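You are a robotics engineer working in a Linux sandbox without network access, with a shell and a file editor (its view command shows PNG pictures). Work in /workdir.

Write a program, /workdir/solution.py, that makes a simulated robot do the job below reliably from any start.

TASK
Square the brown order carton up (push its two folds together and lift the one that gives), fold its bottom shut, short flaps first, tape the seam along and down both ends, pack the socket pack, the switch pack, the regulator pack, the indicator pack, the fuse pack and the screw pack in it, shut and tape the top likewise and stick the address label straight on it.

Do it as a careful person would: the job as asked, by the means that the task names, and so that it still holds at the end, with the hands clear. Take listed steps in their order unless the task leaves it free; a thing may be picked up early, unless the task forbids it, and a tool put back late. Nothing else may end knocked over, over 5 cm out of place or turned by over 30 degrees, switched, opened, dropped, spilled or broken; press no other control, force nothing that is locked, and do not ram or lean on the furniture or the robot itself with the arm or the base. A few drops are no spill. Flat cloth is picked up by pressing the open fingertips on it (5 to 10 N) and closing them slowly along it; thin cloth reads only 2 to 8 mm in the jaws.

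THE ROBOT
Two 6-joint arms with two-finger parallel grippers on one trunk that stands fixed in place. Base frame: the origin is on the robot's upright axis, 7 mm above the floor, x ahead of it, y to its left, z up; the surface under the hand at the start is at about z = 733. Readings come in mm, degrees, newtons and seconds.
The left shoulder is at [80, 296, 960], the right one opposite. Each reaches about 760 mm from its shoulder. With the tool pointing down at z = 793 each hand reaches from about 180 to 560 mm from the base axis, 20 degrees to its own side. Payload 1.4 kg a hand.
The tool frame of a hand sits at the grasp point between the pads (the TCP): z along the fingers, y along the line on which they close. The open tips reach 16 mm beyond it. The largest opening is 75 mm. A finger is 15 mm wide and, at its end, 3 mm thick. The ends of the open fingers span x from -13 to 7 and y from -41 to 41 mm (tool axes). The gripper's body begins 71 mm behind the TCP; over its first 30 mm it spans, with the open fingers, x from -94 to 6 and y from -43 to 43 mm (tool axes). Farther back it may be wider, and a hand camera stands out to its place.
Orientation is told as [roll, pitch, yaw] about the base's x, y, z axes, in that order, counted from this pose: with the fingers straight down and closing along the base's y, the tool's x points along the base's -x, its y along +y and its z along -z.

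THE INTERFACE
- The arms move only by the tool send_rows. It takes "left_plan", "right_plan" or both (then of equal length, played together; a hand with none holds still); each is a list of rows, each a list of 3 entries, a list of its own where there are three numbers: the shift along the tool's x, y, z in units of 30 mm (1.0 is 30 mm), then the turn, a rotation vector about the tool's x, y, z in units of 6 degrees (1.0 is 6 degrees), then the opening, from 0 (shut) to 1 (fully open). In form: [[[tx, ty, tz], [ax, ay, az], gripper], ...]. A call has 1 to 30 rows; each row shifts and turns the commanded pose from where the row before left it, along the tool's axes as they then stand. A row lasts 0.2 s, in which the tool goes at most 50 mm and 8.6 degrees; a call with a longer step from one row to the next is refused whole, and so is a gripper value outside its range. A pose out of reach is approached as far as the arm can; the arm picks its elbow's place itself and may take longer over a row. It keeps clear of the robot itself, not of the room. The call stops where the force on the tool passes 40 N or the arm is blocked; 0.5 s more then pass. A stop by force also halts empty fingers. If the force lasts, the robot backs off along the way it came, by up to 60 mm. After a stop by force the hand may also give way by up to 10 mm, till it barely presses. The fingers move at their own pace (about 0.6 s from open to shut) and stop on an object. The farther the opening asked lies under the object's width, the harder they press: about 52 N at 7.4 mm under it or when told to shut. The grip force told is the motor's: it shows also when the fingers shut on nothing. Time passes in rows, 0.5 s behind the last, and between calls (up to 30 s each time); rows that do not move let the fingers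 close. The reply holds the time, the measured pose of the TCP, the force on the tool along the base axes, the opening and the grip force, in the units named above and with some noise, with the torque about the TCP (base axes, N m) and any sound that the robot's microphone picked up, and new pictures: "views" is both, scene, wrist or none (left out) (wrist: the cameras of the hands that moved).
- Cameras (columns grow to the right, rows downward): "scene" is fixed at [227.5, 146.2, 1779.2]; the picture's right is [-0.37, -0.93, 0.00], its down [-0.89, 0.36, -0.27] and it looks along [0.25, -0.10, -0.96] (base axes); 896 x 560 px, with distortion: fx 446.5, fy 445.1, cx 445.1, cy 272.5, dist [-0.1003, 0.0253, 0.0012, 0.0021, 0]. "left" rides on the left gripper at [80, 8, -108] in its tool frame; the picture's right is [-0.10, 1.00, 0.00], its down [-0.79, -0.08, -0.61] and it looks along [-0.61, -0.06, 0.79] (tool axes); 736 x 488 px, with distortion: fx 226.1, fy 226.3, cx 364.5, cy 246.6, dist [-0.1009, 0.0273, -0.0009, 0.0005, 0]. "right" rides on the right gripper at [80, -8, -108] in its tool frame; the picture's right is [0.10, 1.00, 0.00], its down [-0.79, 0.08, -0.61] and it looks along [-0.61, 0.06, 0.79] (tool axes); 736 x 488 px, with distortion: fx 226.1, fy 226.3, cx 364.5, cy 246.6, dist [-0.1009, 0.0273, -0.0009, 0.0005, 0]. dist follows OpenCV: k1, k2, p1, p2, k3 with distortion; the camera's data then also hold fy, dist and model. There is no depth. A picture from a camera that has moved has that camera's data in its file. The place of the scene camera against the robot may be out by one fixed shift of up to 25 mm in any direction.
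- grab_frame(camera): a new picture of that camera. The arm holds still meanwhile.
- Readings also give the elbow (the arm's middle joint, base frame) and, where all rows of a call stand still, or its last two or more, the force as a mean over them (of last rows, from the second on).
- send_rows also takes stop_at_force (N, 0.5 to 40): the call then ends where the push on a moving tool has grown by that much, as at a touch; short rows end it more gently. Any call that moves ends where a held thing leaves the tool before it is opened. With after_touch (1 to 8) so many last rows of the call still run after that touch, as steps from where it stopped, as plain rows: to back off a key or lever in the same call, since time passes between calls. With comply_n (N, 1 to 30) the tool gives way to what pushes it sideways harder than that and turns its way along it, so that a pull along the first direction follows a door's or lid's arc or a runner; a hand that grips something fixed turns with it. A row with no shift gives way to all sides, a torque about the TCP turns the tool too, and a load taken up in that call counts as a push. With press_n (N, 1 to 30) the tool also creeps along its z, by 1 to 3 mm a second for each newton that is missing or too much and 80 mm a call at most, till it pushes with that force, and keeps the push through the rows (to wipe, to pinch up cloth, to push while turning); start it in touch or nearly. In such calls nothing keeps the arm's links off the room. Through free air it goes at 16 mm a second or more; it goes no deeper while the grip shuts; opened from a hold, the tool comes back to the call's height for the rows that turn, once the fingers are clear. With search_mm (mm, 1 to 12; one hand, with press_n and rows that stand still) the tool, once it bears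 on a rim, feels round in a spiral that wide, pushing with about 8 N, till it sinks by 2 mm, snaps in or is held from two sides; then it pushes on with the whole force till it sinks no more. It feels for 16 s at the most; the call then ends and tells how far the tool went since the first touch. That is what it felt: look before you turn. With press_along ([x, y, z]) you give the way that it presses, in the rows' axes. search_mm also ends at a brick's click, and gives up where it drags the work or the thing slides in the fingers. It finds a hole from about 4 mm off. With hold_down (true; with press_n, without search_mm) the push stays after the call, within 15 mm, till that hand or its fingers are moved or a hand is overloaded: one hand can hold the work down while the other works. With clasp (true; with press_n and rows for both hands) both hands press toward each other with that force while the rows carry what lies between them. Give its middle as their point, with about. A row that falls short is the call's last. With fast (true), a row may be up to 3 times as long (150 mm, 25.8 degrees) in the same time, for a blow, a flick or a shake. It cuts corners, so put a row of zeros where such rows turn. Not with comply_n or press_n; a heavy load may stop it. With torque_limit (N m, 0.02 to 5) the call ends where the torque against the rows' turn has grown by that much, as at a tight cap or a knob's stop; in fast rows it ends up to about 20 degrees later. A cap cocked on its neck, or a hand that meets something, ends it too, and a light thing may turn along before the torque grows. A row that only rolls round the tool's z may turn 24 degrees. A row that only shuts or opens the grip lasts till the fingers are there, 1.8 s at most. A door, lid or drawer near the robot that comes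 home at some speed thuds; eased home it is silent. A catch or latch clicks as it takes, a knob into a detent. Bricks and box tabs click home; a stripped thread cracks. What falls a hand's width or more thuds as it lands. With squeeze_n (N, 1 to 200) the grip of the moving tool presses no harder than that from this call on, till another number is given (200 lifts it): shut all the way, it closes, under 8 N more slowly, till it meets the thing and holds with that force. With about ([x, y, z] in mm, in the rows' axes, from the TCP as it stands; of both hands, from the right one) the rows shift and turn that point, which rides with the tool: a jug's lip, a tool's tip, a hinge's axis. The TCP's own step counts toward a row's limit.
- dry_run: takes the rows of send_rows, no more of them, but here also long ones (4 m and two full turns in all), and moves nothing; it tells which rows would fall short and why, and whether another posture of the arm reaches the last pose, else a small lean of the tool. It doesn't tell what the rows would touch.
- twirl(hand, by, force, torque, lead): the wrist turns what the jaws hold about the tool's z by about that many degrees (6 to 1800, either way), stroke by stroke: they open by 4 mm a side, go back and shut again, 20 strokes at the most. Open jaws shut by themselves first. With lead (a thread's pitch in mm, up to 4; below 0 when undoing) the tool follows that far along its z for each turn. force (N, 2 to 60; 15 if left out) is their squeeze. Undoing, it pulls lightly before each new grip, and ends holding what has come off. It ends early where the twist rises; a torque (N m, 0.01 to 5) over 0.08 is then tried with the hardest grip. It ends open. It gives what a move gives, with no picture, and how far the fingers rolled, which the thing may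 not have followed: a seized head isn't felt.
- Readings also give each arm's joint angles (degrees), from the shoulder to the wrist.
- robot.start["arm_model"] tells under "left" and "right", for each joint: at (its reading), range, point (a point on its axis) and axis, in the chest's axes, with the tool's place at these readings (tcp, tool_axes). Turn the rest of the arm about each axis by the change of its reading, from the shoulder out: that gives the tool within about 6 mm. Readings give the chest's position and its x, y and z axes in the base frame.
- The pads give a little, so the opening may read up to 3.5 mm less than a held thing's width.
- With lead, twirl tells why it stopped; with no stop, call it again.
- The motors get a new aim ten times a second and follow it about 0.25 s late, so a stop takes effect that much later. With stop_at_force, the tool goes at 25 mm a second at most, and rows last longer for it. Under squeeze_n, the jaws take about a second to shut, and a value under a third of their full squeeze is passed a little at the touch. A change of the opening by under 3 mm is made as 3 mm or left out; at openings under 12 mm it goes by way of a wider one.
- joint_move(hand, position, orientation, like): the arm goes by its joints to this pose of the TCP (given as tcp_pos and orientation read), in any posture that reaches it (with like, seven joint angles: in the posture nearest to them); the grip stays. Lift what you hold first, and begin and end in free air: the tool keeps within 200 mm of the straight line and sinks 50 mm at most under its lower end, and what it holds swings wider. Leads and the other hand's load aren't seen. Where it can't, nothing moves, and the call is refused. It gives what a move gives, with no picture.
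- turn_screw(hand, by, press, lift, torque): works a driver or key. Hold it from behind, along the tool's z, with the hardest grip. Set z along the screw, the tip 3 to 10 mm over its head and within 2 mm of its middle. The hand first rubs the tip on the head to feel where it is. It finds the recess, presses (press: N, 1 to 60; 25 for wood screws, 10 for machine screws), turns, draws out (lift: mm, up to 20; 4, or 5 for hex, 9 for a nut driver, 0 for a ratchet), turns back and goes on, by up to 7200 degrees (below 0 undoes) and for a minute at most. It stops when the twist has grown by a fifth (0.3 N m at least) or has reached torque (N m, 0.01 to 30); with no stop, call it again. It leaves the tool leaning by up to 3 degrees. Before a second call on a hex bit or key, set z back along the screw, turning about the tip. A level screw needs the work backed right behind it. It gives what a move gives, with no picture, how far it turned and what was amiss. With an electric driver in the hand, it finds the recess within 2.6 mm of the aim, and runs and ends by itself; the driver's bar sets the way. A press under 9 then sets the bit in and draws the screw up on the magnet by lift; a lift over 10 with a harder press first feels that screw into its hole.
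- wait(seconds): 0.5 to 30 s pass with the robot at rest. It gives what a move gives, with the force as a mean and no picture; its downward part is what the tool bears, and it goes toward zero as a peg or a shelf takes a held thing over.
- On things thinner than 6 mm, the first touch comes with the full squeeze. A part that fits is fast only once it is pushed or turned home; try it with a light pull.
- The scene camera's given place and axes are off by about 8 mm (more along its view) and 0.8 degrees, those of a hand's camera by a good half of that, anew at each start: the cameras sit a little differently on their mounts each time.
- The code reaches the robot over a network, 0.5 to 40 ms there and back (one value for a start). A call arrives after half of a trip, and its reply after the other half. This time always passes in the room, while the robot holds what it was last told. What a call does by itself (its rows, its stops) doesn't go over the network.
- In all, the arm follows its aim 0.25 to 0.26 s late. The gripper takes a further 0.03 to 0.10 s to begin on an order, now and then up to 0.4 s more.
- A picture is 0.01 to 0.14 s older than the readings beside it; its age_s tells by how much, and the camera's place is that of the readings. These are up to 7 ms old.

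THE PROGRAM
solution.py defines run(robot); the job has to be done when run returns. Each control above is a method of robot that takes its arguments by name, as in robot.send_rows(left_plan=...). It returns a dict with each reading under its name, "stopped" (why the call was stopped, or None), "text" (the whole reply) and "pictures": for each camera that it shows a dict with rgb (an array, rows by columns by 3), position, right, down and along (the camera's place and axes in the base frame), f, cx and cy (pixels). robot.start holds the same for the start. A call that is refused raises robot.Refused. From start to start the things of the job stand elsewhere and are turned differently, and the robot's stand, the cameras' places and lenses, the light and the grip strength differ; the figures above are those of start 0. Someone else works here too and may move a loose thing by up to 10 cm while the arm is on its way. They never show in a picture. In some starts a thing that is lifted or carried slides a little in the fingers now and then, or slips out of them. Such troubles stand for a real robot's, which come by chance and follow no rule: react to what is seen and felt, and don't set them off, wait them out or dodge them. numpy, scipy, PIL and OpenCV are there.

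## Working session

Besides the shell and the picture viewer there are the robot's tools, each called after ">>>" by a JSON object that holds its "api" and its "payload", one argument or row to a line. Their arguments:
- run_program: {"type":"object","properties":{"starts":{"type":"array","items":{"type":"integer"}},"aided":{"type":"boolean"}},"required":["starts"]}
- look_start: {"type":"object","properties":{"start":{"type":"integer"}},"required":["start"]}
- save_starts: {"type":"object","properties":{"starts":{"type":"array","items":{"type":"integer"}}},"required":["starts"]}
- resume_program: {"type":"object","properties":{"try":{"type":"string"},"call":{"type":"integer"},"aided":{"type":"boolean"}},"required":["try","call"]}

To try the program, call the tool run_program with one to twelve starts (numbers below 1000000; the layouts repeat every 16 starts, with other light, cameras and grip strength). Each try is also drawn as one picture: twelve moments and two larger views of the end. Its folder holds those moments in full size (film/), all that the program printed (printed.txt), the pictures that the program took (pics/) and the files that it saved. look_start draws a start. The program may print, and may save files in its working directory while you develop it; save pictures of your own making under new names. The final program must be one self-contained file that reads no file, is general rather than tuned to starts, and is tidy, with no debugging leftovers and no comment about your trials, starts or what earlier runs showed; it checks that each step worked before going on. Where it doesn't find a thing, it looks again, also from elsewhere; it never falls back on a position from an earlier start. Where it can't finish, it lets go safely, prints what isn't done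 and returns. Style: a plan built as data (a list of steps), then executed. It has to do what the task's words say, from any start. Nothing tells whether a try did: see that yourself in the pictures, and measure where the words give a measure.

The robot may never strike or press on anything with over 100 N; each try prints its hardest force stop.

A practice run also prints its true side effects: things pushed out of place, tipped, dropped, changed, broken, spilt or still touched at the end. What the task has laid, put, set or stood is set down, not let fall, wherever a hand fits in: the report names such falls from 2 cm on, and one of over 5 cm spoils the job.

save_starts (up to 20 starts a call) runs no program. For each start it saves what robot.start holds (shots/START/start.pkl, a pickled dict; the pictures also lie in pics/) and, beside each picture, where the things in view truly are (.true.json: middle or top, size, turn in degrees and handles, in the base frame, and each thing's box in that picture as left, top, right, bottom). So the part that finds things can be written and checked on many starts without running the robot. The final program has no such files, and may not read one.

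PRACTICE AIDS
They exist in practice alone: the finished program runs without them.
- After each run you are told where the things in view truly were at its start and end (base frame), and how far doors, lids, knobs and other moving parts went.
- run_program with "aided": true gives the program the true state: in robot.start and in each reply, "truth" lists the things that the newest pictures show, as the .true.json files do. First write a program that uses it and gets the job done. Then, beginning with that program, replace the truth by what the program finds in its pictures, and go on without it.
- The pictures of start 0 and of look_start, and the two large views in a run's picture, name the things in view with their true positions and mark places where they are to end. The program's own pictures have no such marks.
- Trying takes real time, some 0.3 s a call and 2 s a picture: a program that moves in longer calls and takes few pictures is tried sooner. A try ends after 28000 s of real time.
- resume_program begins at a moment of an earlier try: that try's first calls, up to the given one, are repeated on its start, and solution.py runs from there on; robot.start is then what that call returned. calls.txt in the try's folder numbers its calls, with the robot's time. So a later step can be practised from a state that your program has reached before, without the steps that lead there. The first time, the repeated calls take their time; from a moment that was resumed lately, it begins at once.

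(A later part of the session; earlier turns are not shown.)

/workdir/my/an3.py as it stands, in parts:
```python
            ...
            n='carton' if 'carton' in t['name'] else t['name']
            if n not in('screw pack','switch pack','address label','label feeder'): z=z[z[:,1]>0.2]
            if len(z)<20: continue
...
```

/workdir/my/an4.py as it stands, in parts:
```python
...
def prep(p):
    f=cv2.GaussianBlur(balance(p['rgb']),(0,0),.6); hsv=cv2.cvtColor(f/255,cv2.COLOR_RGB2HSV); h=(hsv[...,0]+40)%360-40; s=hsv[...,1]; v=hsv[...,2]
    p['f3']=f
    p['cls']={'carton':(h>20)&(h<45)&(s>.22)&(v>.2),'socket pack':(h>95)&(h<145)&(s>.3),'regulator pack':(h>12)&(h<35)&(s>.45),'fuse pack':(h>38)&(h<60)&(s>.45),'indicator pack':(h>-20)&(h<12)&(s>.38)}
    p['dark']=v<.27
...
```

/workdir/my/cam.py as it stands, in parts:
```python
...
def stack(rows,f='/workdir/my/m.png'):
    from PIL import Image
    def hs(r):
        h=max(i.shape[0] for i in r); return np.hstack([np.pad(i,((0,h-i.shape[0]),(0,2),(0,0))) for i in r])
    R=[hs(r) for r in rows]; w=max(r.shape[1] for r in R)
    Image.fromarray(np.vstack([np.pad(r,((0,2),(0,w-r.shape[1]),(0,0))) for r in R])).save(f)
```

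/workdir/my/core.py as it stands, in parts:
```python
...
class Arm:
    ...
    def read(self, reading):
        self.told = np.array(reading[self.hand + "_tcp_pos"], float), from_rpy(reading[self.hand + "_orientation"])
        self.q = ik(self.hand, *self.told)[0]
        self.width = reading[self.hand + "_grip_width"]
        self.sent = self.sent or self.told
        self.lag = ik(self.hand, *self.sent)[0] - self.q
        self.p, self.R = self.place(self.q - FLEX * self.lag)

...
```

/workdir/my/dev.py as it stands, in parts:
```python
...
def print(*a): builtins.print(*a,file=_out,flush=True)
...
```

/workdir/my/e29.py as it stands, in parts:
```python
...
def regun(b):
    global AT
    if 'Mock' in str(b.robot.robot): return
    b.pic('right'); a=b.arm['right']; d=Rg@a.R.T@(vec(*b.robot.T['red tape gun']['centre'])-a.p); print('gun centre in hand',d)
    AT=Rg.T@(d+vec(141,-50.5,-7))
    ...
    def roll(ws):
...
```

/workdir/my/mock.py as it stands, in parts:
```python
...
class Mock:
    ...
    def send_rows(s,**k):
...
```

```bash
mkdir -p /workdir/src; cd /workdir/src; cat > a_kin.py <<'E'
import itertools
import math

import cv2
import numpy as np

HANDS = ("left", "right")
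SIDE = {"left": 1.0, "right": -1.0}
EX, EY, EZ = np.eye(3)
NOTHING = np.zeros(3)
DOWN = np.diag([-1.0, 1.0, -1.0])


# ---------------------------------------------------------------- geometry

def vec(*values):
    return np.array(values, float)


def norm(v):
    return math.sqrt(v @ v)


def unit(v):
    return v / max(norm(v), 1e-9)


def cross(a, b):
    return vec(a[1] * b[2] - a[2] * b[1], a[2] * b[0] - a[0] * b[2], a[0] * b[1] - a[1] * b[0])


def cs(degrees):
    return math.cos(math.radians(degrees)), math.sin(math.radians(degrees))


def heading(degrees):
    return vec(*cs(degrees), 0)


def bearing(v):
    return math.degrees(math.atan2(v[1], v[0]))


def wrap(degrees, period=360):
    return (degrees + period / 2) % period - period / 2


def from_rotvec(v):
    return cv2.Rodrigues(np.radians(v))[0]


def rotvec(R):
    return np.degrees(cv2.Rodrigues(R)[0].ravel())


def rot(axis, degrees):
    return from_rotvec(unit(axis) * degrees)


def angle(R, S):
    return norm(rotvec(R @ S.T))


def from_rpy(rpy):
    return rot(EZ, rpy[2]) @ rot(EY, rpy[1]) @ rot(EX, rpy[0]) @ DOWN


def tool(z, x):
    """Tool axes with the fingers along z and the camera on the side of x."""
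    z = unit(z)
    y = unit(cross(z, x))
    return np.array([cross(y, z), y, z]).T


def aim(azimuth, pitch, roll=0):
    """Tool axes with the fingers pitched below a compass direction, camera underneath."""
    e, (c, s) = heading(azimuth), cs(pitch)
    return tool(e * c - EZ * s, -e * s - EZ * c) @ rot(EZ, roll)


def rectangle(x0, x1, y0, y1):
    return np.array([(x0, y0), (x1, y0), (x1, y1), (x0, y1)], float)


def disc(x, y, radius, sides=20):
    return np.array([vec(x, y) + radius * vec(*cs(360 * i / sides)) for i in range(sides)])


def prism(outline, low, high):
    """Corners of a convex prism: the lower ring, then the upper."""
    return np.array([[(*corner, z) for corner in outline] for z in (low, high)], float)


def faces(solid):
    """Outward normals and offsets of a prism's sides, bottom and top."""
    low, high = solid
    sides = np.cross(np.roll(low, -1, 0) - low, high - low)
    end = cross(low[1] - low[0], low[2] - low[1])
    normals, points = np.vstack([sides, end, end]), np.vstack([low, low[0], high[0]])
    outward = np.sign(((points - solid.mean((0, 1))) * normals).sum(1))
    normals = normals * (outward / np.linalg.norm(normals, axis=1))[:, None]
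    return normals, (normals * points).sum(1)


def pierced(planes, origin, rays):
    """Which rays from the origin meet a convex solid."""
    normals, offsets = planes
    rate = rays @ normals.T
    reach = (offsets - normals @ origin) / np.where(abs(rate) < 1e-9, 1e-9, rate)
    return np.where(rate < -1e-9, reach, 0).max(-1) < np.where(rate > -1e-9, reach, np.inf).min(-1)


def solve(residuals, x, spread, noise, rounds=3, centre=None):
    """Robust Gauss-Newton fit, each parameter tied to its centre with the given spread."""
    x = np.array(x, float)
    centre = x.copy() if centre is None else centre
    for _ in range(rounds):
        r = residuals(x) / noise
        J = np.array([residuals(x + step) / noise - r for step in np.diag(spread) * 1e-3]) * 1e3
        weighted = J / (1 + r * r)
        x -= spread * np.linalg.solve(weighted @ J.T + np.eye(len(x)), weighted @ r + (x - centre) / spread)
    return x, residuals(x)


# ---------------------------------------------------------------- the arm's build

Q_MIN = vec(-148, -88, 2, -88, 2, -118)
Q_MAX = vec(173, 118, 175, 88, 178, 118)
UPPER, FORE, FORE_BEND, WRIST, HAND, CRANK = 264.0, 252.24, 13.76, 74.0, 166.3, 44.0
TIP = vec(0, 0, 15)
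PAD = vec(5, 0, 15)


def shoulder(hand):
    return vec(60, 300 * SIDE[hand], 960)


def chain(hand, q):
    """The tool's place and axes, and a point on each joint's axis with that axis."""
    s = SIDE[hand]
    out, across = heading(-s * q[0]), heading(90 - s * q[0])
    upper, fore, link = (out * cs(t)[1] + EZ * cs(t)[0] for t in (q[1], q[1] + q[2] - FORE_BEND, q[1] + q[2] + q[3]))
    root = shoulder(hand) + 20 * out
    elbow = root + UPPER * upper
    cuff = elbow + FORE * fore
    wrist = cuff + WRIST * link
    z, hinge = link * cs(q[4])[1] - s * across * cs(q[4])[0], cross(across, link)
    x = hinge * cs(q[5])[0] - s * cross(z, hinge) * cs(q[5])[1]
    return (wrist + HAND * z + CRANK * x, np.array([x, cross(z, x), z]).T,
            np.array([shoulder(hand), root, elbow, cuff, wrist, wrist]),
            np.array([-s * EZ, across, across, across, s * hinge, -s * z]))


def fk(hand, q):
    return chain(hand, q)[:2]


def ik(hand, p, R):
    """Joint angles for a tool pose; beyond reach the elbow angle goes on falling."""
    s, x, z = SIDE[hand], R[:, 0], R[:, 2]
    wrist = p - HAND * z - CRANK * x - shoulder(hand)
    azimuth = bearing(wrist)
    out, across = heading(azimuth), heading(azimuth + 90)
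    tilt = bearing((z[2], z @ out)) % 360
    c, n = cs(tilt)
    hinge = out * c - EZ * n
    u, v = wrist @ out - 20 - WRIST * n, wrist[2] - WRIST * c
    length = math.hypot(u, v)
    bend = math.degrees(math.acos(max(-1, min(1, (length ** 2 - UPPER ** 2 - FORE ** 2) / (2 * UPPER * FORE)))))
    lift = bearing((v, u)) - bearing((UPPER + FORE * cs(bend)[0], FORE * cs(bend)[1]))
    return vec(-s * azimuth, lift, bend + FORE_BEND - max(0, length - UPPER - FORE), tilt - lift - bend - FORE_BEND,
               90 + s * math.degrees(math.asin(max(-1, min(1, z @ across)))),
               -s * bearing((x @ hinge, x @ cross(z, hinge))))


def gravity(hand, q):
    """The torque (N m) that the arm's own weight puts on each joint."""
    _, R, (_, root, elbow, cuff, wrist, _), axes = chain(hand, q)
    weight, moment, torque = 1.1, 62.5 * R[:, 2], np.zeros(6)
    for joint, mass, span in ((4, 0, NOTHING), (3, .47, wrist - cuff), (2, .98, cuff - elbow), (1, 1.47, elbow - root)):
        moment = moment + (weight + mass / 2) * span
        weight += mass
        torque[joint] = 9.81e-3 * cross(EZ, moment) @ axes[joint]
    return torque


def joint_torques(hand, q, force, at):
    p, R, points, axes = chain(hand, q)
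    return (np.cross(p + R @ at - points, force) * axes).sum(1) / 1000
E
cd ../my; cat > t1.py <<'E'
import kin,time,numpy as np
G={}; exec(open('../src/a_kin.py').read(),G)
rng=np.random.default_rng(0)
for h in('left','right'):
  for i in range(3):
    q=rng.uniform([-35,-25,50,-70,20,-108],[70,60,150,80,160,108]); p,R=kin.fk(h,q); p2,R2=G['fk'](h,q)
    print(abs(p-p2).max()+abs(R-R2).max(),abs(G['ik'](h,p,R)-q).max(),abs(kin.gravity(h,q)-G['gravity'](h,q)).max(),abs(G['from_rpy'](q[:3])-kin.from_rpy(q[:3])).max())
for f in (lambda:G['fk'](h,q),lambda:G['ik'](h,p,R),lambda:G['gravity'](h,q)):
    t=time.time(); [f() for i in range(1000)]; print(time.time()-t)
print(G['rotvec'](G['rot'](G['EX'],1e-3)),G['rotvec'](G['rot'](G['EX'],1e-4)),G['rotvec'](G['rot'](G['vec'](1,2,3),179.9999)))
E
python3 t1.py
```

```text
0.0 359.9999999999999 0.8187658676660337 2.220446049250313e-16
1.7108536809473662e-13 2.842170943040401e-14 0.7281558191751916 1.1102230246251565e-16
2.8754776337791554e-14 2.842170943040401e-14 0.515539174589996 1.6653345369377348e-16
1.1102230246251565e-16 6.394884621840902e-14 0.4849697399060945 2.220446049250313e-16
3.418376692820857e-13 7.105427357601002e-14 0.3122025882665439 2.220446049250313e-16
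5.71209746169643e-14 9.947598300641403e-14 0.025706180995012255 2.220446049250313e-16
0.02937173843383789
0.0138397216796875
0.04680323600769043
[0.001 0.    0.   ] [0. 0. 0.] [ 48.10699682  96.21399364 144.32099046]
```

```bash
cd /workdir/src; sed -i 's/across, across, across, s \* hinge/across, across, across, -s * hinge/; s/, tilt - lift - bend - FORE_BEND,$/,\n               wrap(tilt - lift - bend - FORE_BEND),/; s/tilt = bearing((z\[2\], z @ out)) % 360/tilt = bearing((z[2], z @ out))/' a_kin.py; cd ../my; python3 t1.py | head -6
cd ../src; cat > b_arm.py <<'E'


# ---------------------------------------------------------------- soft-arm control

STIFFNESS = np.radians([80, 80, 80, 10, 10, 10])    # N m a degree
FRICTION = vec(.28, .62, .56, .5, .45, .4)          # degrees of lag that move a joint
FLEX = vec(.04, .04, .04, .1, .1, .1)               # share of the lag that no encoder sees
# Joint offsets, sag of joints 2 to 5, shift and tilt of the arm's foot, shift and turn of its camera.
TRIM = np.concatenate([np.zeros(6), (.04, .05, .6, .9), np.zeros(11)])
TRIM_SPREAD = vec(1, 2, 2, 5, 2, 2, .1, .1, .3, .3, 8, 8, 8, 1, 1, 5, 5, 5, .4, .4, .4)
# Balls (x, y, z, radius in the tool's axes) that cover the shut gripper and its camera.
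GRIPPER = np.array([(0, 0, 10, 6), (-12, 0, -15, 17), (-25, 0, -45, 30), (-25, 20, -80, 28), (-25, -20, -80, 28),
                    (-68, 20, -80, 28), (-68, -20, -80, 28), (-44, 0, -125, 33), (80, 0, -108, 24), (40, 0, -115, 10)])


class Trouble(Exception):
    """A step did not do what it was meant to."""


class Stopped(Trouble):
    """The robot ended a move by itself."""


def balls(hand, q):
    """Balls that cover the hand, the wrist, the forearm and the upper arm."""
    p, R, (_, root, elbow, cuff, wrist, _), axes = chain(hand, q)
    arm = [(*wrist, 33), (*(wrist + 60 * SIDE[hand] * axes[4]), 38), (*cuff, 42)]
    arm += [(*(cuff + (elbow - cuff) * t), 38) for t in (.25, .5, .75)]
    arm += [(*(elbow + (root - elbow) * t), 55) for t in (0, .2, .4, .6, .8)]
    return np.vstack([np.column_stack([p + GRIPPER[:, :3] @ R.T, GRIPPER[:, 3]]), arm])


class Way:
    """A goal for a hand: its point `at` lies on `point` and pushes there with `force`."""

    def __init__(self, point, R, at=NOTHING, grip=None, force=NOTHING):
        self.point, self.R, self.at, self.grip, self.force = point, R, at, grip, force
        self.p = point - R @ at

    def but(self, shift=NOTHING, **changes):
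        return Way(**{**dict(point=self.point + shift, R=self.R, at=self.at, grip=self.grip, force=self.force),
                      **changes})

    def toward(self, other, t):
        start = self.p + self.R @ other.at
        return Way(start + (other.point - start) * t, from_rotvec(rotvec(other.R @ self.R.T) * t) @ self.R,
                   other.at, other.grip, self.force + (other.force - self.force) * t)


class Arm:
    """Turns readings into true places, and true goals and pushes into commands."""

    def __init__(self, hand, reply):
        self.hand, self.trim, self.lead = hand, TRIM.copy(), np.zeros(6)
        self.load = 0, NOTHING
        self.read(reply, True)
        self.grip = min(75, self.width)

    def read(self, reply, halted=False):
        self.told = vec(*reply[self.hand + "_tcp_pos"]), from_rpy(reply[self.hand + "_orientation"])
        self.width = reply[self.hand + "_grip_width"]
        if halted:
            self.sent = self.told
        q = ik(self.hand, *self.told)
        self.lag = ik(self.hand, *self.sent) - q
        self.q = q - FLEX * self.lag
        if halted:
            self.rest()

    def rest(self):
        self.goal, self.q_goal = self.posture(self.q), self.q

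    def place(self, q):
        trim, foot = self.trim, shoulder(self.hand)
        p, R = fk(self.hand, q + trim[:6] + vec(0, *trim[6:10], 0) * gravity(self.hand, q))
        lean = from_rotvec(vec(*trim[13:15], 0))
        return foot + trim[10:13] + lean @ (p - foot), lean @ R

    def joints(self, way):
        trim, foot = self.trim, shoulder(self.hand)
        lean = from_rotvec(vec(*trim[13:15], 0))
        q = ik(self.hand, foot + lean.T @ (way.p - foot - trim[10:13]), lean.T @ way.R) - trim[:6]
        return q - vec(0, *trim[6:10], 0) * gravity(self.hand, q)

    def posture(self, q, grip=None):
        return Way(*self.place(np.array(q, float)), grip=grip)

    def point(self, at=None):
        p, R = self.place(self.q)
        return p + R @ (self.goal.at if at is None else at)

    def strain(self, q, way):
        """How far the command has to lie beyond the goal to give its push and carry the load."""
        weight, middle = self.load
        torque = joint_torques(self.hand, q, way.force, way.at) + joint_torques(self.hand, q, EZ * weight, middle)
        return torque / STIFFNESS * (1 + FLEX)

    def aims(self, ways):
        aims = [ik(self.hand, *self.sent)]
        worst = (0,)  #DEV
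        for way in ways:
            q = self.joints(way)
            self.lead = np.clip(self.lead + 3 * (q - self.q_goal), -FRICTION, FRICTION)
            self.q_goal, self.goal = q, way
            wanted = q + self.strain(q, way) + self.lead
            aims.append(np.clip(wanted, Q_LOW, Q_MAX))
            worst = max(worst, (abs(aims[-1] - wanted).max(), tuple(wanted.round()), tuple(way.point.round())))  #DEV
        if worst[0] > .5: print('  !limit', self.hand, *map(np.array, worst[1:]))  #DEV
        return aims

    def stride(self, qa, qb):
        """The length of a step, as a share of the longest row."""
        (p, R), (r, S) = fk(self.hand, qa), fk(self.hand, qb)
        return max(norm(p - r) / 46, angle(R, S) / 8)

    def row(self, q, grip):
        (p0, R0), (p, R) = self.sent, fk(self.hand, q)
        self.sent = p, R
        self.grip = self.grip if grip is None else grip
        return [(R0.T @ (p - p0) / 30).tolist(), (rotvec(R0.T @ R) / 6).tolist(), float(np.clip(self.grip / 75, 0, 1))]

    def steps(self, a, b, speed, turn):
        strain = self.strain(self.joints(b), b) - self.strain(self.joints(a), a)
        far = max(norm(b.p - a.p), norm(b.point - a.p - a.R @ b.at))
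        pushing = abs(strain / vec(1, 1, 1, 3, 3, 3)).max()
        return max(1, math.ceil(max(far / speed, angle(a.R, b.R) / turn) + pushing))

    def swing(self, goal, speed, turn):
        qa, qb = self.joints(self.goal), self.joints(goal)
        ways = [self.posture(q) for q in np.linspace(qa, qb, 13)]
        pace = max(max(norm(a.p - b.p) / speed, angle(a.R, b.R) / turn) for a, b in zip(ways, ways[1:]))
        return [self.posture(q, goal.grip) for q in np.linspace(qa, qb, math.ceil(12 * pace) + 1)[1:-1]] + [goal]


class Rig:
    """Both arms together. Speeds are in millimetres and degrees a row."""

    def __init__(self, robot):
        self.robot, self.heard = robot, ""
        self.arm = {hand: Arm(hand, robot.start) for hand in HANDS}
        self.left, self.right = self.arm.values()

    def play(self, paths):
        count = max(map(len, paths.values()))
        paths = {hand: (path + path[-1:] * count)[:count] for hand, path in paths.items()}
        aims = {hand: self.arm[hand].aims(path) for hand, path in paths.items()}
        beats = []
        for i in range(count):
            stride = max(self.arm[hand].stride(q[i], q[i + 1]) for hand, q in aims.items())
            parts = 1 if stride < 1 else math.ceil(1.3 * stride)
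            beats += [(i, (k + 1) / parts) for k in range(parts)]
        for first in range(0, len(beats), 30):
            reply = self.robot.send_rows(**{
                hand + "_plan": [self.arm[hand].row(q[i] + (q[i + 1] - q[i]) * t, paths[hand][i].grip)
                                 for i, t in beats[first:first + 30]] for hand, q in aims.items()})
            self.take(reply)

    def take(self, reply):
        self.heard += reply["text"]
        for arm in self.arm.values():
            arm.read(reply, bool(reply["stopped"]))
        if reply["stopped"]:
            raise Stopped(reply["stopped"])

    def move(self, speed=30, turn=6, **routes):
        """Straight legs through each hand's ways; the hands keep in step."""
        routes = {hand: [self.arm[hand].goal] + (route if isinstance(route, list) else [route])
                  for hand, route in routes.items()}
        paths = {hand: [] for hand in routes}
        for i in range(1, max(map(len, routes.values()))):
            legs = {hand: (route + route[-1:] * i)[i - 1:i + 1] for hand, route in routes.items()}
            count = max(self.arm[hand].steps(a, b, speed, turn) for hand, (a, b) in legs.items())
            for hand, (a, b) in legs.items():
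                paths[hand] += [a.toward(b, (k + 1) / count) for k in range(count)]
        self.play(paths)

    def swing(self, speed=36, turn=6.5, **goals):
        """By the joints, for long ways through free air."""
        self.play({hand: self.arm[hand].swing(goal, speed, turn) for hand, goal in goals.items()})

    def jaws(self, rows=4, **grips):
        self.play({hand: [self.arm[hand].goal.but(grip=grip)] * rows for hand, grip in grips.items()})

    def wait(self, seconds):
        self.take(self.robot.wait(seconds=seconds))
E
sed -i 's/^Q_MIN = .*/Q_LOW = vec(-148, -88, 22, -88, 4, -118)/' a_kin.py
cat > c_see.py <<'E'


# ---------------------------------------------------------------- seeing

# Hue (degrees), saturation, and brightness as a share of the table's: lowest and highest of each.
COLOURS = {
    "brown": ((20, .24, .25), (44, .66, 9)),
    "green": ((90, .3, .25), (150, 1, 9)),
    "yellow": ((39, .55, .3), (62, 1, 9)),
    "orange": ((13, .56, .3), (36, 1, 9)),
    "red": ((-22, .4, .2), (13, 1, 9)),
    "navy": ((185, .14, .1), (245, .7, .85)),
    "white": ((-40, 0, 1.25), (320, .2, 9)),
    "plain": ((-40, 0, .45), (320, .24, 1.25)),
}


def lookup(image, pixels):
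    pixels = pixels.astype(np.float32)
    return cv2.remap(image, pixels[..., 0], pixels[..., 1], cv2.INTER_LINEAR)


def own_hand(width):
    """Solids, in the tool's axes, that cover the gripper as its own camera sees it."""
    parts = [prism(rectangle(-98, 10, -58, 58), -110, -52), prism(rectangle(-80, -6, -40, 40), -260, -110)]
    for side in (1, -1):
        inner = width / 2 - 2
        parts.append(np.array([prism(rectangle(-96, 10, inner, inner + 42), -56, 0)[0],
                               prism(rectangle(-9, 10, inner, inner + 9), 0, 19)[1]]) * (1, side, 1))
    return parts


class View:
    """A hand camera's picture, free of distortion, whose place follows the arm's trim."""

    def __init__(self, picture, arm, other):
        self.arm, self.q = arm, arm.q
        p, R = arm.told
        self.seat = (R.T @ (picture["position"] - p),
                     R.T @ np.array([picture[axis] for axis in ("right", "down", "along")]).T)
        self.focus, self.middle = vec(picture["f"], picture.get("fy", picture["f"])), vec(picture["cx"], picture["cy"])
        lens = np.vstack([np.column_stack([np.diag(self.focus), self.middle]), EZ])
        raw = cv2.undistort(picture["rgb"], lens, vec(*picture.get("dist", np.zeros(5))))
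        self.rgb = cv2.GaussianBlur(raw.astype(np.float32), (0, 0), .6)
        self.free = self.unblocked(raw.any(-1), other)
        self.masks = {}

    def pose(self):
        p, R = self.arm.place(self.q)
        return p + R @ (self.seat[0] + self.arm.trim[15:18]), R @ from_rotvec(self.arm.trim[18:]) @ self.seat[1]

    def rays(self, pixels):
        """Unit rays in the camera's axes."""
        rays = np.concatenate([(pixels - self.middle) / self.focus, np.ones((*pixels.shape[:-1], 1))], -1)
        return rays / np.linalg.norm(rays, axis=-1, keepdims=True)

    def project(self, points):
        eye, axes = self.pose()
        local = (points - eye) @ axes
        return local[..., :2] / np.maximum(local[..., 2:], .1) * self.focus + self.middle

    def unblocked(self, filled, other):
        """The part of the picture that neither hand nor arm hides."""
        height, width = filled.shape
        rays = self.rays(np.stack(np.meshgrid(np.arange(1.5, width, 4), np.arange(1.5, height, 4)), -1))
        hidden = np.zeros(rays.shape[:2], bool)
        for solid in own_hand(self.arm.width):
            hidden |= pierced(faces(solid), self.seat[0] + self.arm.trim[15:18], rays @ self.seat[1].T)
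        eye, axes = self.pose()
        for *centre, radius in np.vstack([balls(other.hand, other.q + other.trim[:6]), balls(self.arm.hand, self.q)[10:]]):
            local = (centre - eye) @ axes
            hidden |= rays @ local > math.sqrt(max(0, local @ local - (radius + 8) ** 2))
        shown = cv2.resize((~hidden).astype(np.uint8), (width, height)) & filled
        return cv2.erode(shown, np.ones((5, 5), np.uint8)).astype(np.float32)

    def tint(self):
        """The colour cast, from the many grey pixels."""
        pixels = self.rgb[::4, ::4].reshape(-1, 3)
        logs = np.log(pixels[(pixels.max(1) < 245) & (pixels.min(1) > 25)])
        return np.exp(np.median(logs - logs.mean(1, keepdims=True), 0))

    def balance(self, grey):
        self.rgb /= grey.astype(np.float32)
        self.hsv = cv2.cvtColor(self.rgb, cv2.COLOR_RGB2HSV)
        self.hsv[..., 0] = (self.hsv[..., 0] + 40) % 360 - 40
        self.masks = {}

    def mask(self, colour):
        if colour not in self.masks:
            self.masks[colour] = cv2.inRange(self.hsv, *COLOURS[colour]) / np.float32(255) * self.free
        return self.masks[colour]
E
cd ../my; cat > off.py <<'E'
"""offline loader"""
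import pickle,glob,sys,time
for f in sorted(glob.glob('/workdir/src/*.py')): exec(compile(open(f).read(),f,'exec'))
np.set_printoptions(precision=1,suppress=True,linewidth=220)
from cam import stack
def survey_log(s): return pickle.load(open(glob.glob(f'/workdir/runs/{"059" if s<8 else "060"}_start{s}/log.pkl')[0],'rb'))
def load(s):
    L=survey_log(s); T={t['name']:t for e in L for t in e['r'].get('truth',[])}
    A={h:Arm(h,L[0]['r']) for h in HANDS}; V=[]
    for e in L:
        if 'left' not in e['r'].get('pictures',{}): continue
        for h,a in A.items(): a.sent=e['arms'][h]['sent']; a.read(e['r'])
        for h,o in zip(HANDS,HANDS[::-1]): V.append(View(e['r']['pictures'][h],A[h],A[o]))
    return A,V,T
def img(v,k=110): return np.clip(v.rgb*(k if v.rgb.max()<20 else 1),0,255).astype(np.uint8)
E
cat > t2.py <<'E'
from off import *
t=time.time(); A,V,T=load(7); print(time.time()-t)
def sh(v):
    i=img(v); i[...,0]=np.where(v.free>0,i[...,0],np.minimum(255,i[...,0].astype(int)+70)); return cv2.resize(i,(490,325))
stack([[sh(V[i]) for i in r] for r in((2,3,12),(13,20,23))])
E
python3 t2.py
```

```text
0.0 1.8474111129762605e-13 5.551115123125783e-17 2.220446049250313e-16
1.7108536809473662e-13 4.263256414560601e-14 3.1086244689504383e-15 1.1102230246251565e-16
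2.8754776337791554e-14 2.842170943040401e-14 8.881784197001252e-16 1.6653345369377348e-16
1.1102230246251565e-16 6.394884621840902e-14 1.942890293094024e-16 2.220446049250313e-16
3.418376692820857e-13 5.684341886080802e-14 1.7763568394002505e-15 2.220446049250313e-16
5.71209746169643e-14 9.947598300641403e-14 1.7763568394002505e-15 2.220446049250313e-16
0.608182430267334
```

View /workdir/my/m.png

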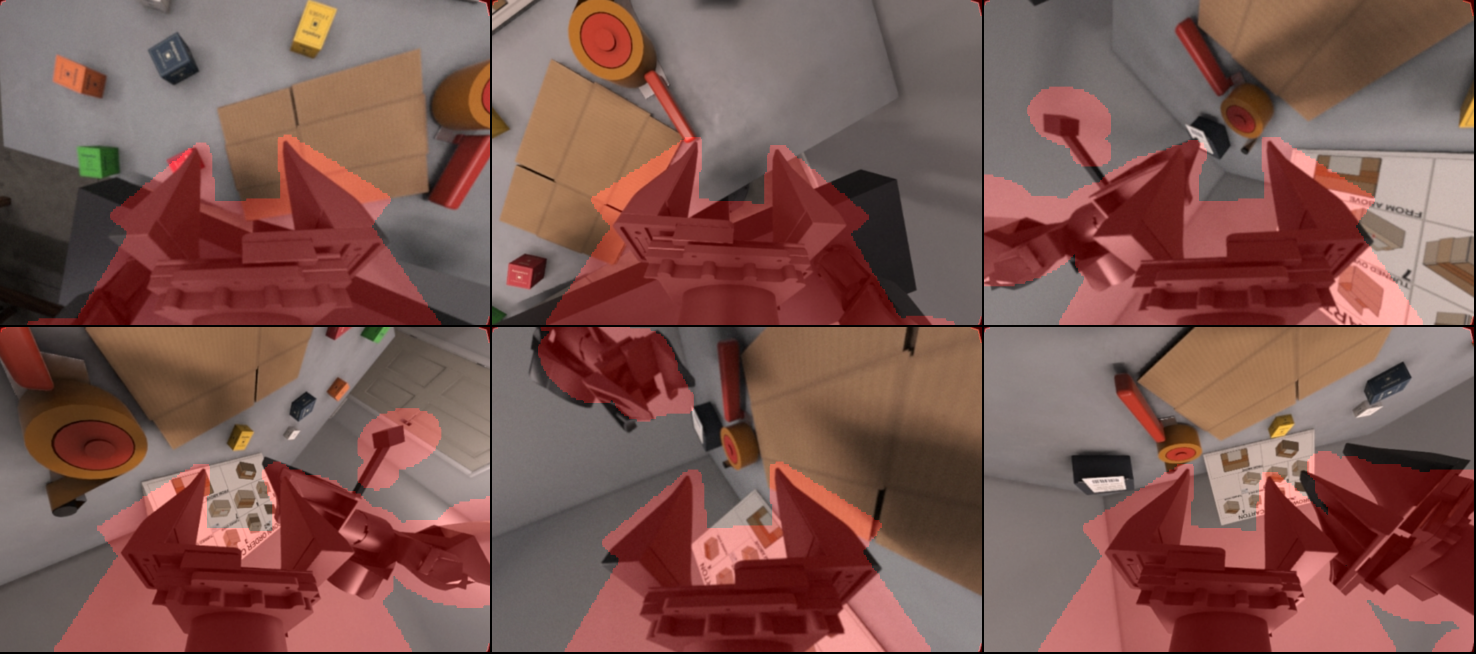

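```bash
cd /workdir/src; python3 - <<'E'
s=open('c_see.py').read()
s=s.replace("-58, 58), -110, -52)","-56, 56), -110, -62)").replace("rectangle(-96, 10, inner, inner + 42), -56, 0)","rectangle(-90, 10, inner, inner + 46), -70, 0)")
s+='''

class Thing:
    """Something made of coloured prisms; x is its place, its turn and whatever else shapes it."""

    def __init__(self, name, build, x, frame):
        self.name, self.build, self.x, self.frame = name, build, np.array(x, float), frame

    def pose(self, x=None):
        x = self.x if x is None else x
        origin, axes = self.frame()
        return origin + axes[:, :2] @ x[:2], axes @ rot(EZ, x[2])

    def parts(self, x=None):
        x = self.x if x is None else x
        origin, axes = self.pose(x)
        return [(colour, origin + solid @ axes.T) for colour, solid in self.build(*x[3:])]

    def corners(self, x=None):
        return np.vstack([solid.reshape(-1, 3) for _, solid in self.parts(x)])


def outline(solid, eye):
    """The pairs of corners that bound a prism as seen from the eye."""
    normals, offsets = faces(solid)
    front, n = normals @ eye > offsets, solid.shape[1]
    return [pair for i in range(n) for pair, other in
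            (((i, (i + 1) % n), n), ((n + i, n + (i + 1) % n), n + 1), ((i, n + i), (i - 1) % n))
            if front[i] != front[other]]


def edges(view, thing, things, radius):
    """Where the thing's outline truly runs: the two corners of an edge, and a ray that touches it."""
    eye, found, first = view.pose()[0], [np.zeros((0, 5))], 0
    parts = thing.parts()
    others = [faces(solid) for other in things if other is not thing for _, solid in other.parts()]
    for colour, solid in parts:
        corners, start = solid.reshape(-1, 3), first
        first += len(corners)
        spots = [(i, j, t) for i, j in outline(solid, eye) for length in [norm(corners[i] - corners[j])] if length > 8
                 for t in np.linspace(0, 1, int(length / (5 + length / 30)) + 2)[1:-1]]
        if not colour or not spots:
            continue
        i, j, t = map(np.array, zip(*spots))
        along = corners[j] - corners[i]
        points = corners[i] + t[:, None] * along
        outward = np.cross(along, points - eye)
        outward *= (np.sign(((points - corners.mean(0)) * outward).sum(1)) / np.linalg.norm(outward, axis=1))[:, None]
        pixels = view.project(points)
        normals = (view.project(points + along * 1e-3) - pixels)[:, ::-1] * (1, -1)
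        normals *= (np.sign(((view.project(points + outward) - pixels) * normals).sum(1))
                    / (np.linalg.norm(normals, axis=1) + 1e-12))[:, None]
        steps = np.arange(-radius - 4, radius + 4.1, .5)
        lines = pixels[:, None] + steps[:, None] * normals[:, None]
        total = np.cumsum(lookup(view.mask(colour), lines), 1)
        drop = (2 * total[:, 8:-8] - total[:, 2:-14] - total[:, 14:-2]) / 6 - .002 * abs(steps[8:-8])
        keep, k = drop.max(1) > .75, drop.argmax(1) + 8
        if not keep.any():
            continue
        for planes in others + [faces(other) for _, other in parts if other is not solid]:
            keep &= ~pierced(planes, eye, points + 2 * outward - eye)
        near = np.take_along_axis(lines, (k[:, None] + np.arange(-7, 8))[..., None], 1)
        shades = lookup(view.rgb, near)
        inside, outside = shades[:, :3].mean(1), shades[:, -3:].mean(1) + 1e-6
        keep &= (lookup(view.free, near).min(1) > .5) & (outside.min(1) > .72 * outside.max(1))
        telling = inside - outside
        telling -= .95 * outside * ((telling * outside).sum(1) / (outside ** 2).sum(1))[:, None]
        share = np.einsum("nkc,nc->nk", shades[:, 2:-2] - outside[:, None], telling)
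        share = np.clip(share / (((inside - outside) * telling).sum(1)[:, None] + 1e-9), 0, 1)
        true = near[:, 2] + normals * (share.sum(1)[:, None] / 2 - .25)
        found.append(np.column_stack([start + i, start + j, view.rays(true)])[keep])
    found = np.vstack(found)
    return found[:, 0].astype(int), found[:, 1].astype(int), found[:, 2:]


def misses(pose, corners, match):
    """How far, in pixels, the matched rays pass by their edges."""
    (eye, axes), (i, j, rays) = pose, match
    normals = np.cross(corners[i] - eye, corners[j] - eye)
    return 226 * (normals * (rays @ axes.T)).sum(1) / np.linalg.norm(normals, axis=1)


def refine(thing, views, things, spread, radii=(10, 5, 3)):
    """Fits the thing to its outlines; gives the number of outline points that agree."""
    start, r = thing.x.copy(), np.zeros(0)
    for radius in radii:
        matches = [(view.pose(), edges(view, thing, things, radius)) for view in views]

        def residuals(x):
            corners = thing.corners(x)
            return np.concatenate([misses(pose, corners, match) for pose, match in matches])

        thing.x, r = solve(residuals, thing.x, vec(*spread), max(.6, radius / 5), centre=start)
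    return int((abs(r) < 1.5).sum())


CELL = 4
GRID = np.stack(np.meshgrid(np.arange(40, 960, CELL), np.arange(-760, 800, CELL), 0, indexing="ij"), -1)[:, :, 0]


def overhead(views, colour, z):
    """For each cell of a level plane, the share of the views that show the colour there."""
    seen, count, points = 0, 1e-3, GRID + z * EZ
    for view in views:
        pixels, sight = view.project(points), view.pose()[0] - points
        weight = np.maximum(sight[..., 2] / np.linalg.norm(sight, axis=-1), 0) ** 2
        seen, count = seen + weight * lookup(view.mask(colour), pixels), count + weight * lookup(view.free, pixels)
    return (seen / (count + .05)).astype(np.float32)


def search(thing, views, colour, z, yaws, allowed=True):
    """Puts the thing where its parts of one colour best match the views; gives the match, up to 1."""
    chart, best = overhead(views, colour, z), -9
    for yaw in yaws:
        shapes = [solid.reshape(-1, 3)[:, :2] @ rot(EZ, yaw)[:2, :2].T / CELL
                  for name, solid in thing.build(*thing.x[3:]) if name == colour]
        half = int(max(abs(shape).max() for shape in shapes)) + 6
        inside = np.zeros((2 * half + 1,) * 2, np.uint8)
        for shape in shapes:
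            cv2.fillConvexPoly(inside, cv2.convexHull(((shape[:, ::-1] + half) * 16).astype(np.int32)), 1, shift=4)
        around = cv2.dilate(inside, cv2.getStructuringElement(cv2.MORPH_ELLIPSE, (7, 7))) - inside
        score = cv2.filter2D(chart, -1, inside / inside.sum() - around / around.sum()) * allowed
        if score.max() > best:
            best, thing.x[:3] = score.max(), (*GRID.reshape(-1, 3)[score.argmax(), :2], yaw)
    return float(best)


def landmark(views, colour):
    """A small patch of one colour that many views agree on: its place, and each view's ray to it."""
    blobs = []
    for view in views:
        count, labels, stats, middles = cv2.connectedComponentsWithStats(view.mask(colour).astype(np.uint8))
        cut = np.unique(labels[cv2.erode(view.free, np.ones((5, 5)), borderValue=0) < 1])
        eye, axes = view.pose()
        for k in range(1, count):
            ray = view.rays(middles[k])
            far = (eye[2] - 760) / max(-(axes @ ray)[2], .02)
            if k not in cut and stats[k, 4] > 40 and 25 < far * math.sqrt(stats[k, 4] * ray[2] ** 3) / 226 < 130:
                blobs.append((view, ray, eye, axes @ ray, eye + far * axes @ ray))
    options = [(point, [(view, ray) for view, ray, eye, way, _ in blobs if unit(point - eye) @ way > cs(10)[0]])
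               for *_, point in blobs]
    return max(options, key=lambda option: len({id(view) for view, _ in option[1]}), default=(NOTHING, []))
'''
open('c_see.py','w').write(s)
E
cat > d_world.py <<'E'


# ---------------------------------------------------------------- the things of the job

PACKS = {"socket pack": ("green", (50, 62, 44)), "switch pack": ("navy", (50, 62, 44)),
         "regulator pack": ("orange", (50, 60, 42)), "indicator pack": ("red", (48, 60, 28)),
         "fuse pack": ("yellow", (48, 60, 32)), "screw pack": ("white", (40, 55, 30))}
# The carton, outside: half its length and width, its board, and a flap's length.
LONG, WIDE, BOARD, FLAP = 113.5, 78.5, 3.5, 75.0


def pack_shape(colour, size):
    top = rectangle(-size[0] / 2, size[0] / 2, -size[1] / 2, size[1] / 2)
    if colour == "white":
        return lambda: [(colour, prism(top, size[2] - .1, size[2]))]
    return lambda: [(colour, prism(top, 0, size[2]))]


def lying_carton(opening):
    """The carton on its front wall, top flaps towards x; its end walls stand at the opening angle."""
    c, s = cs(opening)
    inner = [vec(110, BOARD), vec(-110, BOARD), vec(-110 - 150 * c, BOARD + 150 * s), vec(110 - 150 * c, BOARD + 150 * s)]
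    walls = []
    for a, b, half in zip(inner, inner[1:] + inner[:1], (128.5, 125, 128.5, 125)):
        out = BOARD * unit(vec(a[1] - b[1], b[0] - a[0]))
        walls.append(("brown", prism([a, b, b + out, a + out], -half, half)[..., [2, 0, 1]]))
    return walls


def gun_shape():
    """The tape gun on its side, from the middle of its handle."""
    return [("red", prism(rectangle(-60, 67, -11, 11), 0, 58)), ("red", prism(disc(125, 25, 38), 53, 54)),
            ("orange", prism(disc(125, 25, 55), 5, 53)), (None, prism([(150, -45), (247, -45), (247, -19), (150, 50)], 0, 56))]


def feeder_shape():
    """The feeder, from the middle of its label, whose free end lies towards -x."""
    return [("white", prism(rectangle(-57, 57, -38, 38), 75.4, 75.5)), (None, prism(rectangle(-33, 85, -60, 60), 0, 75))]


class World:
    """Where the things are, as far as the hands' cameras have shown."""

    def __init__(self, arms):
        self.arms, self.level, self.grey = arms, 741.0, {}
        self.carton = Thing("carton", lying_carton, (0, 0, 0, 2), self.table)
        self.gun = Thing("tape gun", gun_shape, NOTHING, self.table)
        self.feeder = Thing("label", feeder_shape, NOTHING, self.table)
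        self.packs = [Thing(name, pack_shape(*kind), NOTHING, self.table) for name, kind in PACKS.items()]
        self.things = [self.carton, self.gun, self.feeder, *self.packs]

    def table(self):
        return self.level * EZ, np.eye(3)

    def learn_grey(self, views):
        spots = GRID[65:165:2, 80:330:2] + self.level * EZ
        for hand, arm in self.arms.items():
            own = [view for view in views if view.arm is arm]
            tint = np.median([view.tint() for view in own], 0)
            shades = np.vstack([lookup(view.rgb, pixels)[lookup(view.free, pixels) > .9]
                                for view in own for pixels in [view.project(spots)]]) / tint
            self.grey[hand] = tint * np.median(shades.max(1)[shades.min(1) > .75 * shades.max(1)])
            for view in own:
                view.balance(self.grey[hand])

    def adjust(self, residuals, x, spread, noise, rounds):
        """Fits both arms' trims together with some further unknowns."""
        left, right = self.arms.values()

        def whole(y):
            left.trim, right.trim = y[:21].copy(), y[21:42].copy()
            return residuals(y[42:])

        y, r = solve(whole, np.concatenate([left.trim, right.trim, x]), np.concatenate([TRIM_SPREAD, TRIM_SPREAD, spread]),
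                     noise, rounds, np.concatenate([TRIM, TRIM, x]))
        return y[42:], r

    def trim_roughly(self, views):
        marks = [landmark(views, colour) for colour in ("green", "yellow", "red", "orange")]

        def residuals(x):
            poses = {view: view.pose() for view in views}
            return 226 * np.concatenate([unit((point - poses[view][0]) @ poses[view][1]) - ray
                                         for point, (_, sights) in zip(x.reshape(-1, 3), marks) for view, ray in sights])

        x = np.concatenate([point for point, _ in marks])
        for noise in (15, 4):
            x, r = self.adjust(residuals, x, np.tile((60, 60, 8), len(marks)), noise, 3)
        print('rough', [len(m[1]) for m in marks], x, np.median(abs(r)))  #DEV

    def trim_finely(self, views, radii):
        things = [self.carton, *self.packs]
        for radius in radii:
            matches = [(view, k, match) for view in views for k, thing in enumerate(things)
                       for match in [edges(view, thing, self.things, radius)] if len(match[0])]

            def residuals(x):
                self.level = x[-1]
                for k, thing in enumerate(things):
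                    thing.x[:3] = x[3 * k:3 * k + 3]
                poses, corners = {view: view.pose() for view in views}, [thing.corners() for thing in things]
                return np.concatenate([misses(poses[view], corners[k], match) for view, k, match in matches])

            x = vec(*np.concatenate([thing.x[:3] for thing in things]), self.level)
            r = self.adjust(residuals, x, np.full(len(x), 20.0), max(.8, radius / 5), 2)[1]
            print('fine', radius, len(r), np.median(abs(r)).round(2))  #DEV
        self.matches = matches  #DEV
        return r

    def spot(self, thing, views, known):
        """Searches the whole table for a thing, away from those already known."""
        allowed = np.ones(GRID.shape[:2], np.uint8)
        for other in known:
            for _, solid in other.parts():
                cells = (solid.reshape(-1, 3) - GRID[0, 0])[:, 1::-1] / CELL
                cv2.fillConvexPoly(allowed, cv2.convexHull(cells.astype(np.int32)), 0)
        allowed = cv2.erode(allowed, np.ones((7, 7)))
        if thing is self.carton:
            return search(thing, views, "brown", self.level + 8, range(-90, 90, 4), allowed)
        if thing is self.gun:
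            return search(thing, views, "red", self.level + 55, range(-180, 180, 6), allowed)
        if thing is self.feeder:
            return search(thing, views, "white", self.level + 75, range(-90, 90, 6), allowed)
        return search(thing, views, PACKS[thing.name][0], thing.corners()[-1, 2], range(-90, 90, 10), allowed)
E
cd ../my; cat >> off.py <<'E'
def tpose(T,name):
    if name=='carton': t=T['brown order carton']; return vec(*t['centre'][:2],t['yaw']+90)
    if name=='tape gun': t=T['red tape gun']; return vec(*(t['centre']-rot(EZ,t['yaw'])@vec(93,18.5,0))[:2],t['yaw'])
    if name=='label': t=T['address label']; return vec(*t['centre'][:2],t['yaw']+90)
    t=T[name]; return vec(*t['centre'][:2],t['yaw'])
def errs(W,T):
    E=np.array([t.x[:3]-tpose(T,t.name) for t in W.things]); E[:,2]=wrap(E[:,2],180); m=np.median(E,0); m[2]=0
    return vec(*m[:2],W.level-T['socket pack']['foot_top_z'][0]),E-m
E
cat > t3.py <<'E'
from off import *
for s in map(int,sys.argv[1:]):
    t=time.time(); A,V,T=load(s); W=World(A); W.learn_grey(V); W.trim_roughly(V); print(time.time()-t)
    print(s,'scores',[round(W.spot(th,V,W.things[:i]),2) for i,th in enumerate(W.things)]); print(time.time()-t)
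    m,E=errs(W,T); print(m,E.round().astype(int).tolist())
    W.trim_finely(V,(10,5,3)); print(time.time()-t)
    m,E=errs(W,T); print(m,E.round().astype(int).tolist())
    for a in A.values(): print(a.trim)
E
python3 t3.py 10 7; cat cal0.py | head -5 | cut -c1-700
```

```text
rough [11, 12, 19, 12] [ 603.   271.8  755.2  695.   123.3  748.   622.8 -275.   777.9  621.6 -269.5  756. ] 0.7094167379322512
1.9272522926330566
10 scores [0.85, 0.36, 0.43, 0.51, 0.46, 0.43, 0.49, 0.39, 0.52]
4.073246479034424
[-12.   3.   7.] [[7, 0, 0], [4, -2, 4], [-1, 12, -1], [2, 1, -8], [6, -8, -8], [-5, 0, -1], [0, -6, -78], [-4, 6, 8], [0, -5, 1]]
fine 10 4421 0.47
fine 5 4970 0.41
fine 3 4877 0.38
8.108083724975586
[5.4 5.2 1.2] [[1, -2, 1], [-13, -4, 4], [-18, 10, -1], [1, 0, 0], [0, -1, 0], [2, 0, -1], [-7, -3, -89], [4, 0, -1], [0, 1, 1]]
[-0.6  1.2 -0.3  0.2 -0.9 -0.9 -0.   0.1  0.3  0.6  6.8  3.2 -0.5 -0.1 -1.2  3.   0.8 -2.3  0.1  0.1  0. ]
[ 0.9  1.  -0.4 -4.6  0.8  3.6 -0.   0.1  0.3  0.6 -9.  -3.2  0.6 -0.2 -1.4 -1.1  7.7  1.5 -0.3 -0.4  0. ]
rough [5, 14, 17, 17] [ 144.9  513.   760.3  521.6  195.9  747.2  519.7 -104.3  780.5  526.9 -109.7  750.5] 0.7759255086618522
2.0454812049865723
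7 scores [0.82, 0.35, 0.51, 0.56, 0.48, 0.53, 0.45, 0.47, 0.6]
4.401895523071289
[-10.  -2.   9.] [[4, 8, -1], [1, 3, 0], [-7, 3, -2], [4, -2, 3], [-8, -7, -85], [0, -47, 2], [1, -3, -6], [-10, 11, -2], [-4, 0, -4]]
fine 10 2886 0.51
fine 5 3218 0.45
fine 3 3120 0.4
7.907122850418091
[-7.7  2.7  3.1] [[2, -1, 1], [-2, -2, 0], [-9, -2, -2], [-2, 2, 0], [0, -6, 90], [0, 5, 5], [0, 0, -1], [3, 0, 0], [1, 1, 1]]
[ 0.3  1.3 -0.6  1.3  0.9 -3.7 -0.   0.1  0.2  0.7 -3.2 -0.8 -0.5  0.  -1.3 -7.3  2.7  8.1 -0.  -0.1  0.1]
[-0.2  0.3  0.3  1.  -1.2 -2.   0.1  0.1  0.6  0.6  2.5 -0.3  0.5  0.2 -1.2 -1.2  0.6 -1.3  0.3 -0.6 -0.1]
CAL={(10, 'left'): {'off': [-0.292, -0.258, 0.345, 0.144, -0.932, -0.797], 'mount': [2.765, 1.116, -0.505, 0.099, 0.104, 0.047], 'base': [5.149, -0.089, 2.777, 0.042, -0.526, 0.0], 'sag': [0.0, 0.054, 0.067, 0.54, 1.017, 0.0], 'dir': [-0.063, -0.061, -0.025, -0.008, -0.001, -0.096]}, (10, 'right'): {'off': [0.416, 0.54, 1.096, -4.568, 0.488, 3.252], 'mount': [-1.857, 8.084, 2.096, -0.219, -0.156, 0.047], 'base': [-14.506, -4.263, 3.174, -0.044, -1.175, 0.0], 'sag': [0.0, 0.044, -0.123, 0.677, 1.119, 0.0], 'dir': [-0.104, -0.028, -0.063, -0.023, -0.012, -0.157]}, (2, 'left'): {'off': [0.172, 1.598, 0.114, 1.488, 0.119, -1.279], 'mount': [2.178, 3.085, 3.339, 0.194, 0.074, 0.043], 'base': [7.5
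```

```bash
cd /workdir/my; cat > t4.py <<'E'
from off import *
import off
off.print=lambda *a:0
out={}
for s in range(int(sys.argv[1]),16,2):
    A,V,T=load(s); W=World(A); W.learn_grey(V); W.trim_roughly(V)
    [W.spot(th,V,W.things[:i]) for i,th in enumerate(W.things)]
    m,E=errs(W,T); bad=[t.name for t,e in zip(W.things,E) if abs(e[:2]).max()>20]
    for t in W.things: t.x[:3]=tpose(T,t.name)+m*(1,1,0)
    r=W.trim_finely(V,(10,5,3)); m,E=errs(W,T); print(s,bad,m,len(r),np.median(abs(r)).round(2),abs(E[3:]).max(0),E[0])
    for t in W.things[1:3]: t.x[:3]=tpose(T,t.name)+m*(1,1,0)
    pickle.dump((W.level,[t.x for t in W.things],[a.trim for a in A.values()]),open(f'/tmp/cal{s}.pkl','wb'))
E
cat >> off.py <<'E'
def loadcal(s):
    A,V,T=load(s); W=World(A); W.learn_grey(V); W.level,X,tr=pickle.load(open(f'/tmp/cal{s}.pkl','rb'))
    for t,x in zip(W.things,X): t.x=x
    for a,x in zip(A.values(),tr): a.trim=x
    return W,V,T
def draw(v,W,things=None,k=2,rad=3):
    i=cv2.resize(img(v),None,fx=k,fy=k,interpolation=cv2.INTER_CUBIC); eye=v.pose()[0]
    for t in things or W.things:
        for c,sd in t.parts():
            C=sd.reshape(-1,3)
            for a,b in outline(sd,eye):
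                P=(v.project(np.linspace(C[a],C[b],8))+.5)*k-.5; P=P[abs(P).max(1)<3000]
                if len(P)>1: cv2.polylines(i,[(P*16).astype(np.int32)],False,(0,255,255),1,cv2.LINE_AA,4)
        if rad:
            for r in edges(v,t,W.things,rad)[2]: cv2.circle(i,tuple(((r[:2]/r[2]*v.focus+v.middle+.5)*k).astype(int).tolist()),1,(255,0,255),-1)
    return i
E
export OMP_NUM_THREADS=1; python3 t4.py 0 > /tmp/o0 & python3 t4.py 1; wait; cat /tmp/o0
cat > t5.py <<'E'
from off import *
for s in range(16):
    W,V,T=loadcal(s); row=[]
    P={t.name:t.pose()[0]+np.array([[x,y,t.build()[0][1][1,0,2]] for x in np.linspace(-16,16,5) for y in np.linspace(-22,22,5)])@t.pose()[1].T for t in W.packs}
    f=lambda t,pts:t.pose()[0]+np.array(pts)@t.pose()[1].T
    P['c']=f(W.carton,[[x,y,10] for x in range(-100,101,40) for y in range(-240,100,40)]); P['h']=f(W.gun,[[x,0,55] for x in range(-50,50,5)]); P['r']=f(W.gun,[[*c,53] for c in disc(125,25,47)]); P['l']=f(W.feeder,[[x,y,75] for x in range(-50,50,10) for y in range(-30,31,10)])
    for k,p in P.items():
        S=np.vstack([lookup(v.hsv,u)[lookup(v.free,u)>.9] for v in V for u in [v.project(p[None])] if unit(v.pose()[0]-p[0])[2]>.3])
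        m=np.median(S,0); row.append('%3d %2d %3d'%(m[0],m[1]*100,m[2]*100))
    print('%2d'%s,' | '.join(row))
E
python3 t5.py
```

```text
1 [] [-6.2  0.   1.4] 4869 0.36 [3.6 3.4 1.6] [ 0.  -1.2 -0.4]
3 ['label'] [-6.7  3.7 -0.1] 4044 0.32 [1.5 2.3 1.5] [ 0.  -2.7  0.2]
5 [] [ 2.3 12.9 -0.3] 3610 0.44 [2.9 4.6 2.4] [ 4.5 -2.1  0.6]
7 ['regulator pack'] [-7.2  3.6  2.8] 3181 0.4 [2.8 5.6 4.6] [ 2.3 -1.8  0.6]
9 [] [3.  4.  2.1] 4916 0.38 [3.9 2.7 1.3] [ 2.5 -1.3  0.3]
11 ['switch pack'] [-4.5  4.6 -0.1] 3140 0.38 [3.6 4.2 2.4] [ 0.9 -2.1 -0.7]
13 ['label', 'fuse pack'] [1.2 8.5 2.3] 3593 0.43 [4.  1.  2.9] [ 2.6 -3.3  0. ]
15 [] [-11.4   2.1   2.3] 3363 0.36 [3.2 2.1 1.8] [ 2.4 -0.6  0.5]
 0 116 56 127 | 212 23  70 |  21 69 158 |  -2 60 134 |  45 69 164 |  22  2 154 |  33 42 115 | 201  5  97 |  23 66 122 | 211  3 155
 1 122 50 136 | 213 25  77 |  27 71 168 |   3 63 149 |  49 70 167 | 114  1 166 |  35 40 113 | 177  8  95 |  31 65 118 | 160  2 130
 2 124 48 133 | 216 23  70 |  25 73 145 |   3 66 138 |  47 69 167 |  44  1 162 |  34 44 105 | 202  8  88 |  25 63 116 |  10  2 148
 3 117 48 117 | 211 26  56 |  20 65 148 |  -2 58 121 |  43 62 138 |  46  2 148 |  35 38 101 |  44 22  36 |  28 63 105 |  40  1 129
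 4 115 52 118 | 211 17  65 |  22 55 126 |  -1 58 123 |  51 48 132 | 189  4 118 |  28 40 110 |   5  9 102 |  31 73 121 | 204  5 143
 5 114 49 133 | 210 17  70 |  20 66 173 |  -5 56 132 |  43 64 173 |  46  2 168 |  31 37 122 |   3 31 105 |  27 68 123 |  37  2 151
 6 125 50 117 | 217 25  60 |  27 71 136 |   6 64 123 |  48 67 140 | 186  1 142 |  30 38 114 |  29 11 100 |  29 63 109 | 212  2 138
 7 113 52 124 | 211 20  67 |  18 60 164 |  -2 55 127 |  44 63 165 |  60  1 159 |  30 40 109 |   7 39 105 |  30 69 112 |  38  2 151bash:  7904 Killed                     python3 t4.py 0 > /tmp/o0
Traceback (most recent call last):
  File "/workdir/my/t5.py", line 3, in <module>
    W,V,T=loadcal(s); row=[]
          ~~~~~~~^^^
  File "/workdir/my/off.py", line 25, in loadcal
    A,V,T=load(s); W=World(A); W.learn_grey(V); W.level,X,tr=pickle.load(open(f'/tmp/cal{s}.pkl','rb'))
                                                                         ~~~~^^^^^^^^^^^^^^^^^^^^^^^^^
FileNotFoundError: [Errno 2] No such file or directory: '/tmp/cal8.pkl'
```

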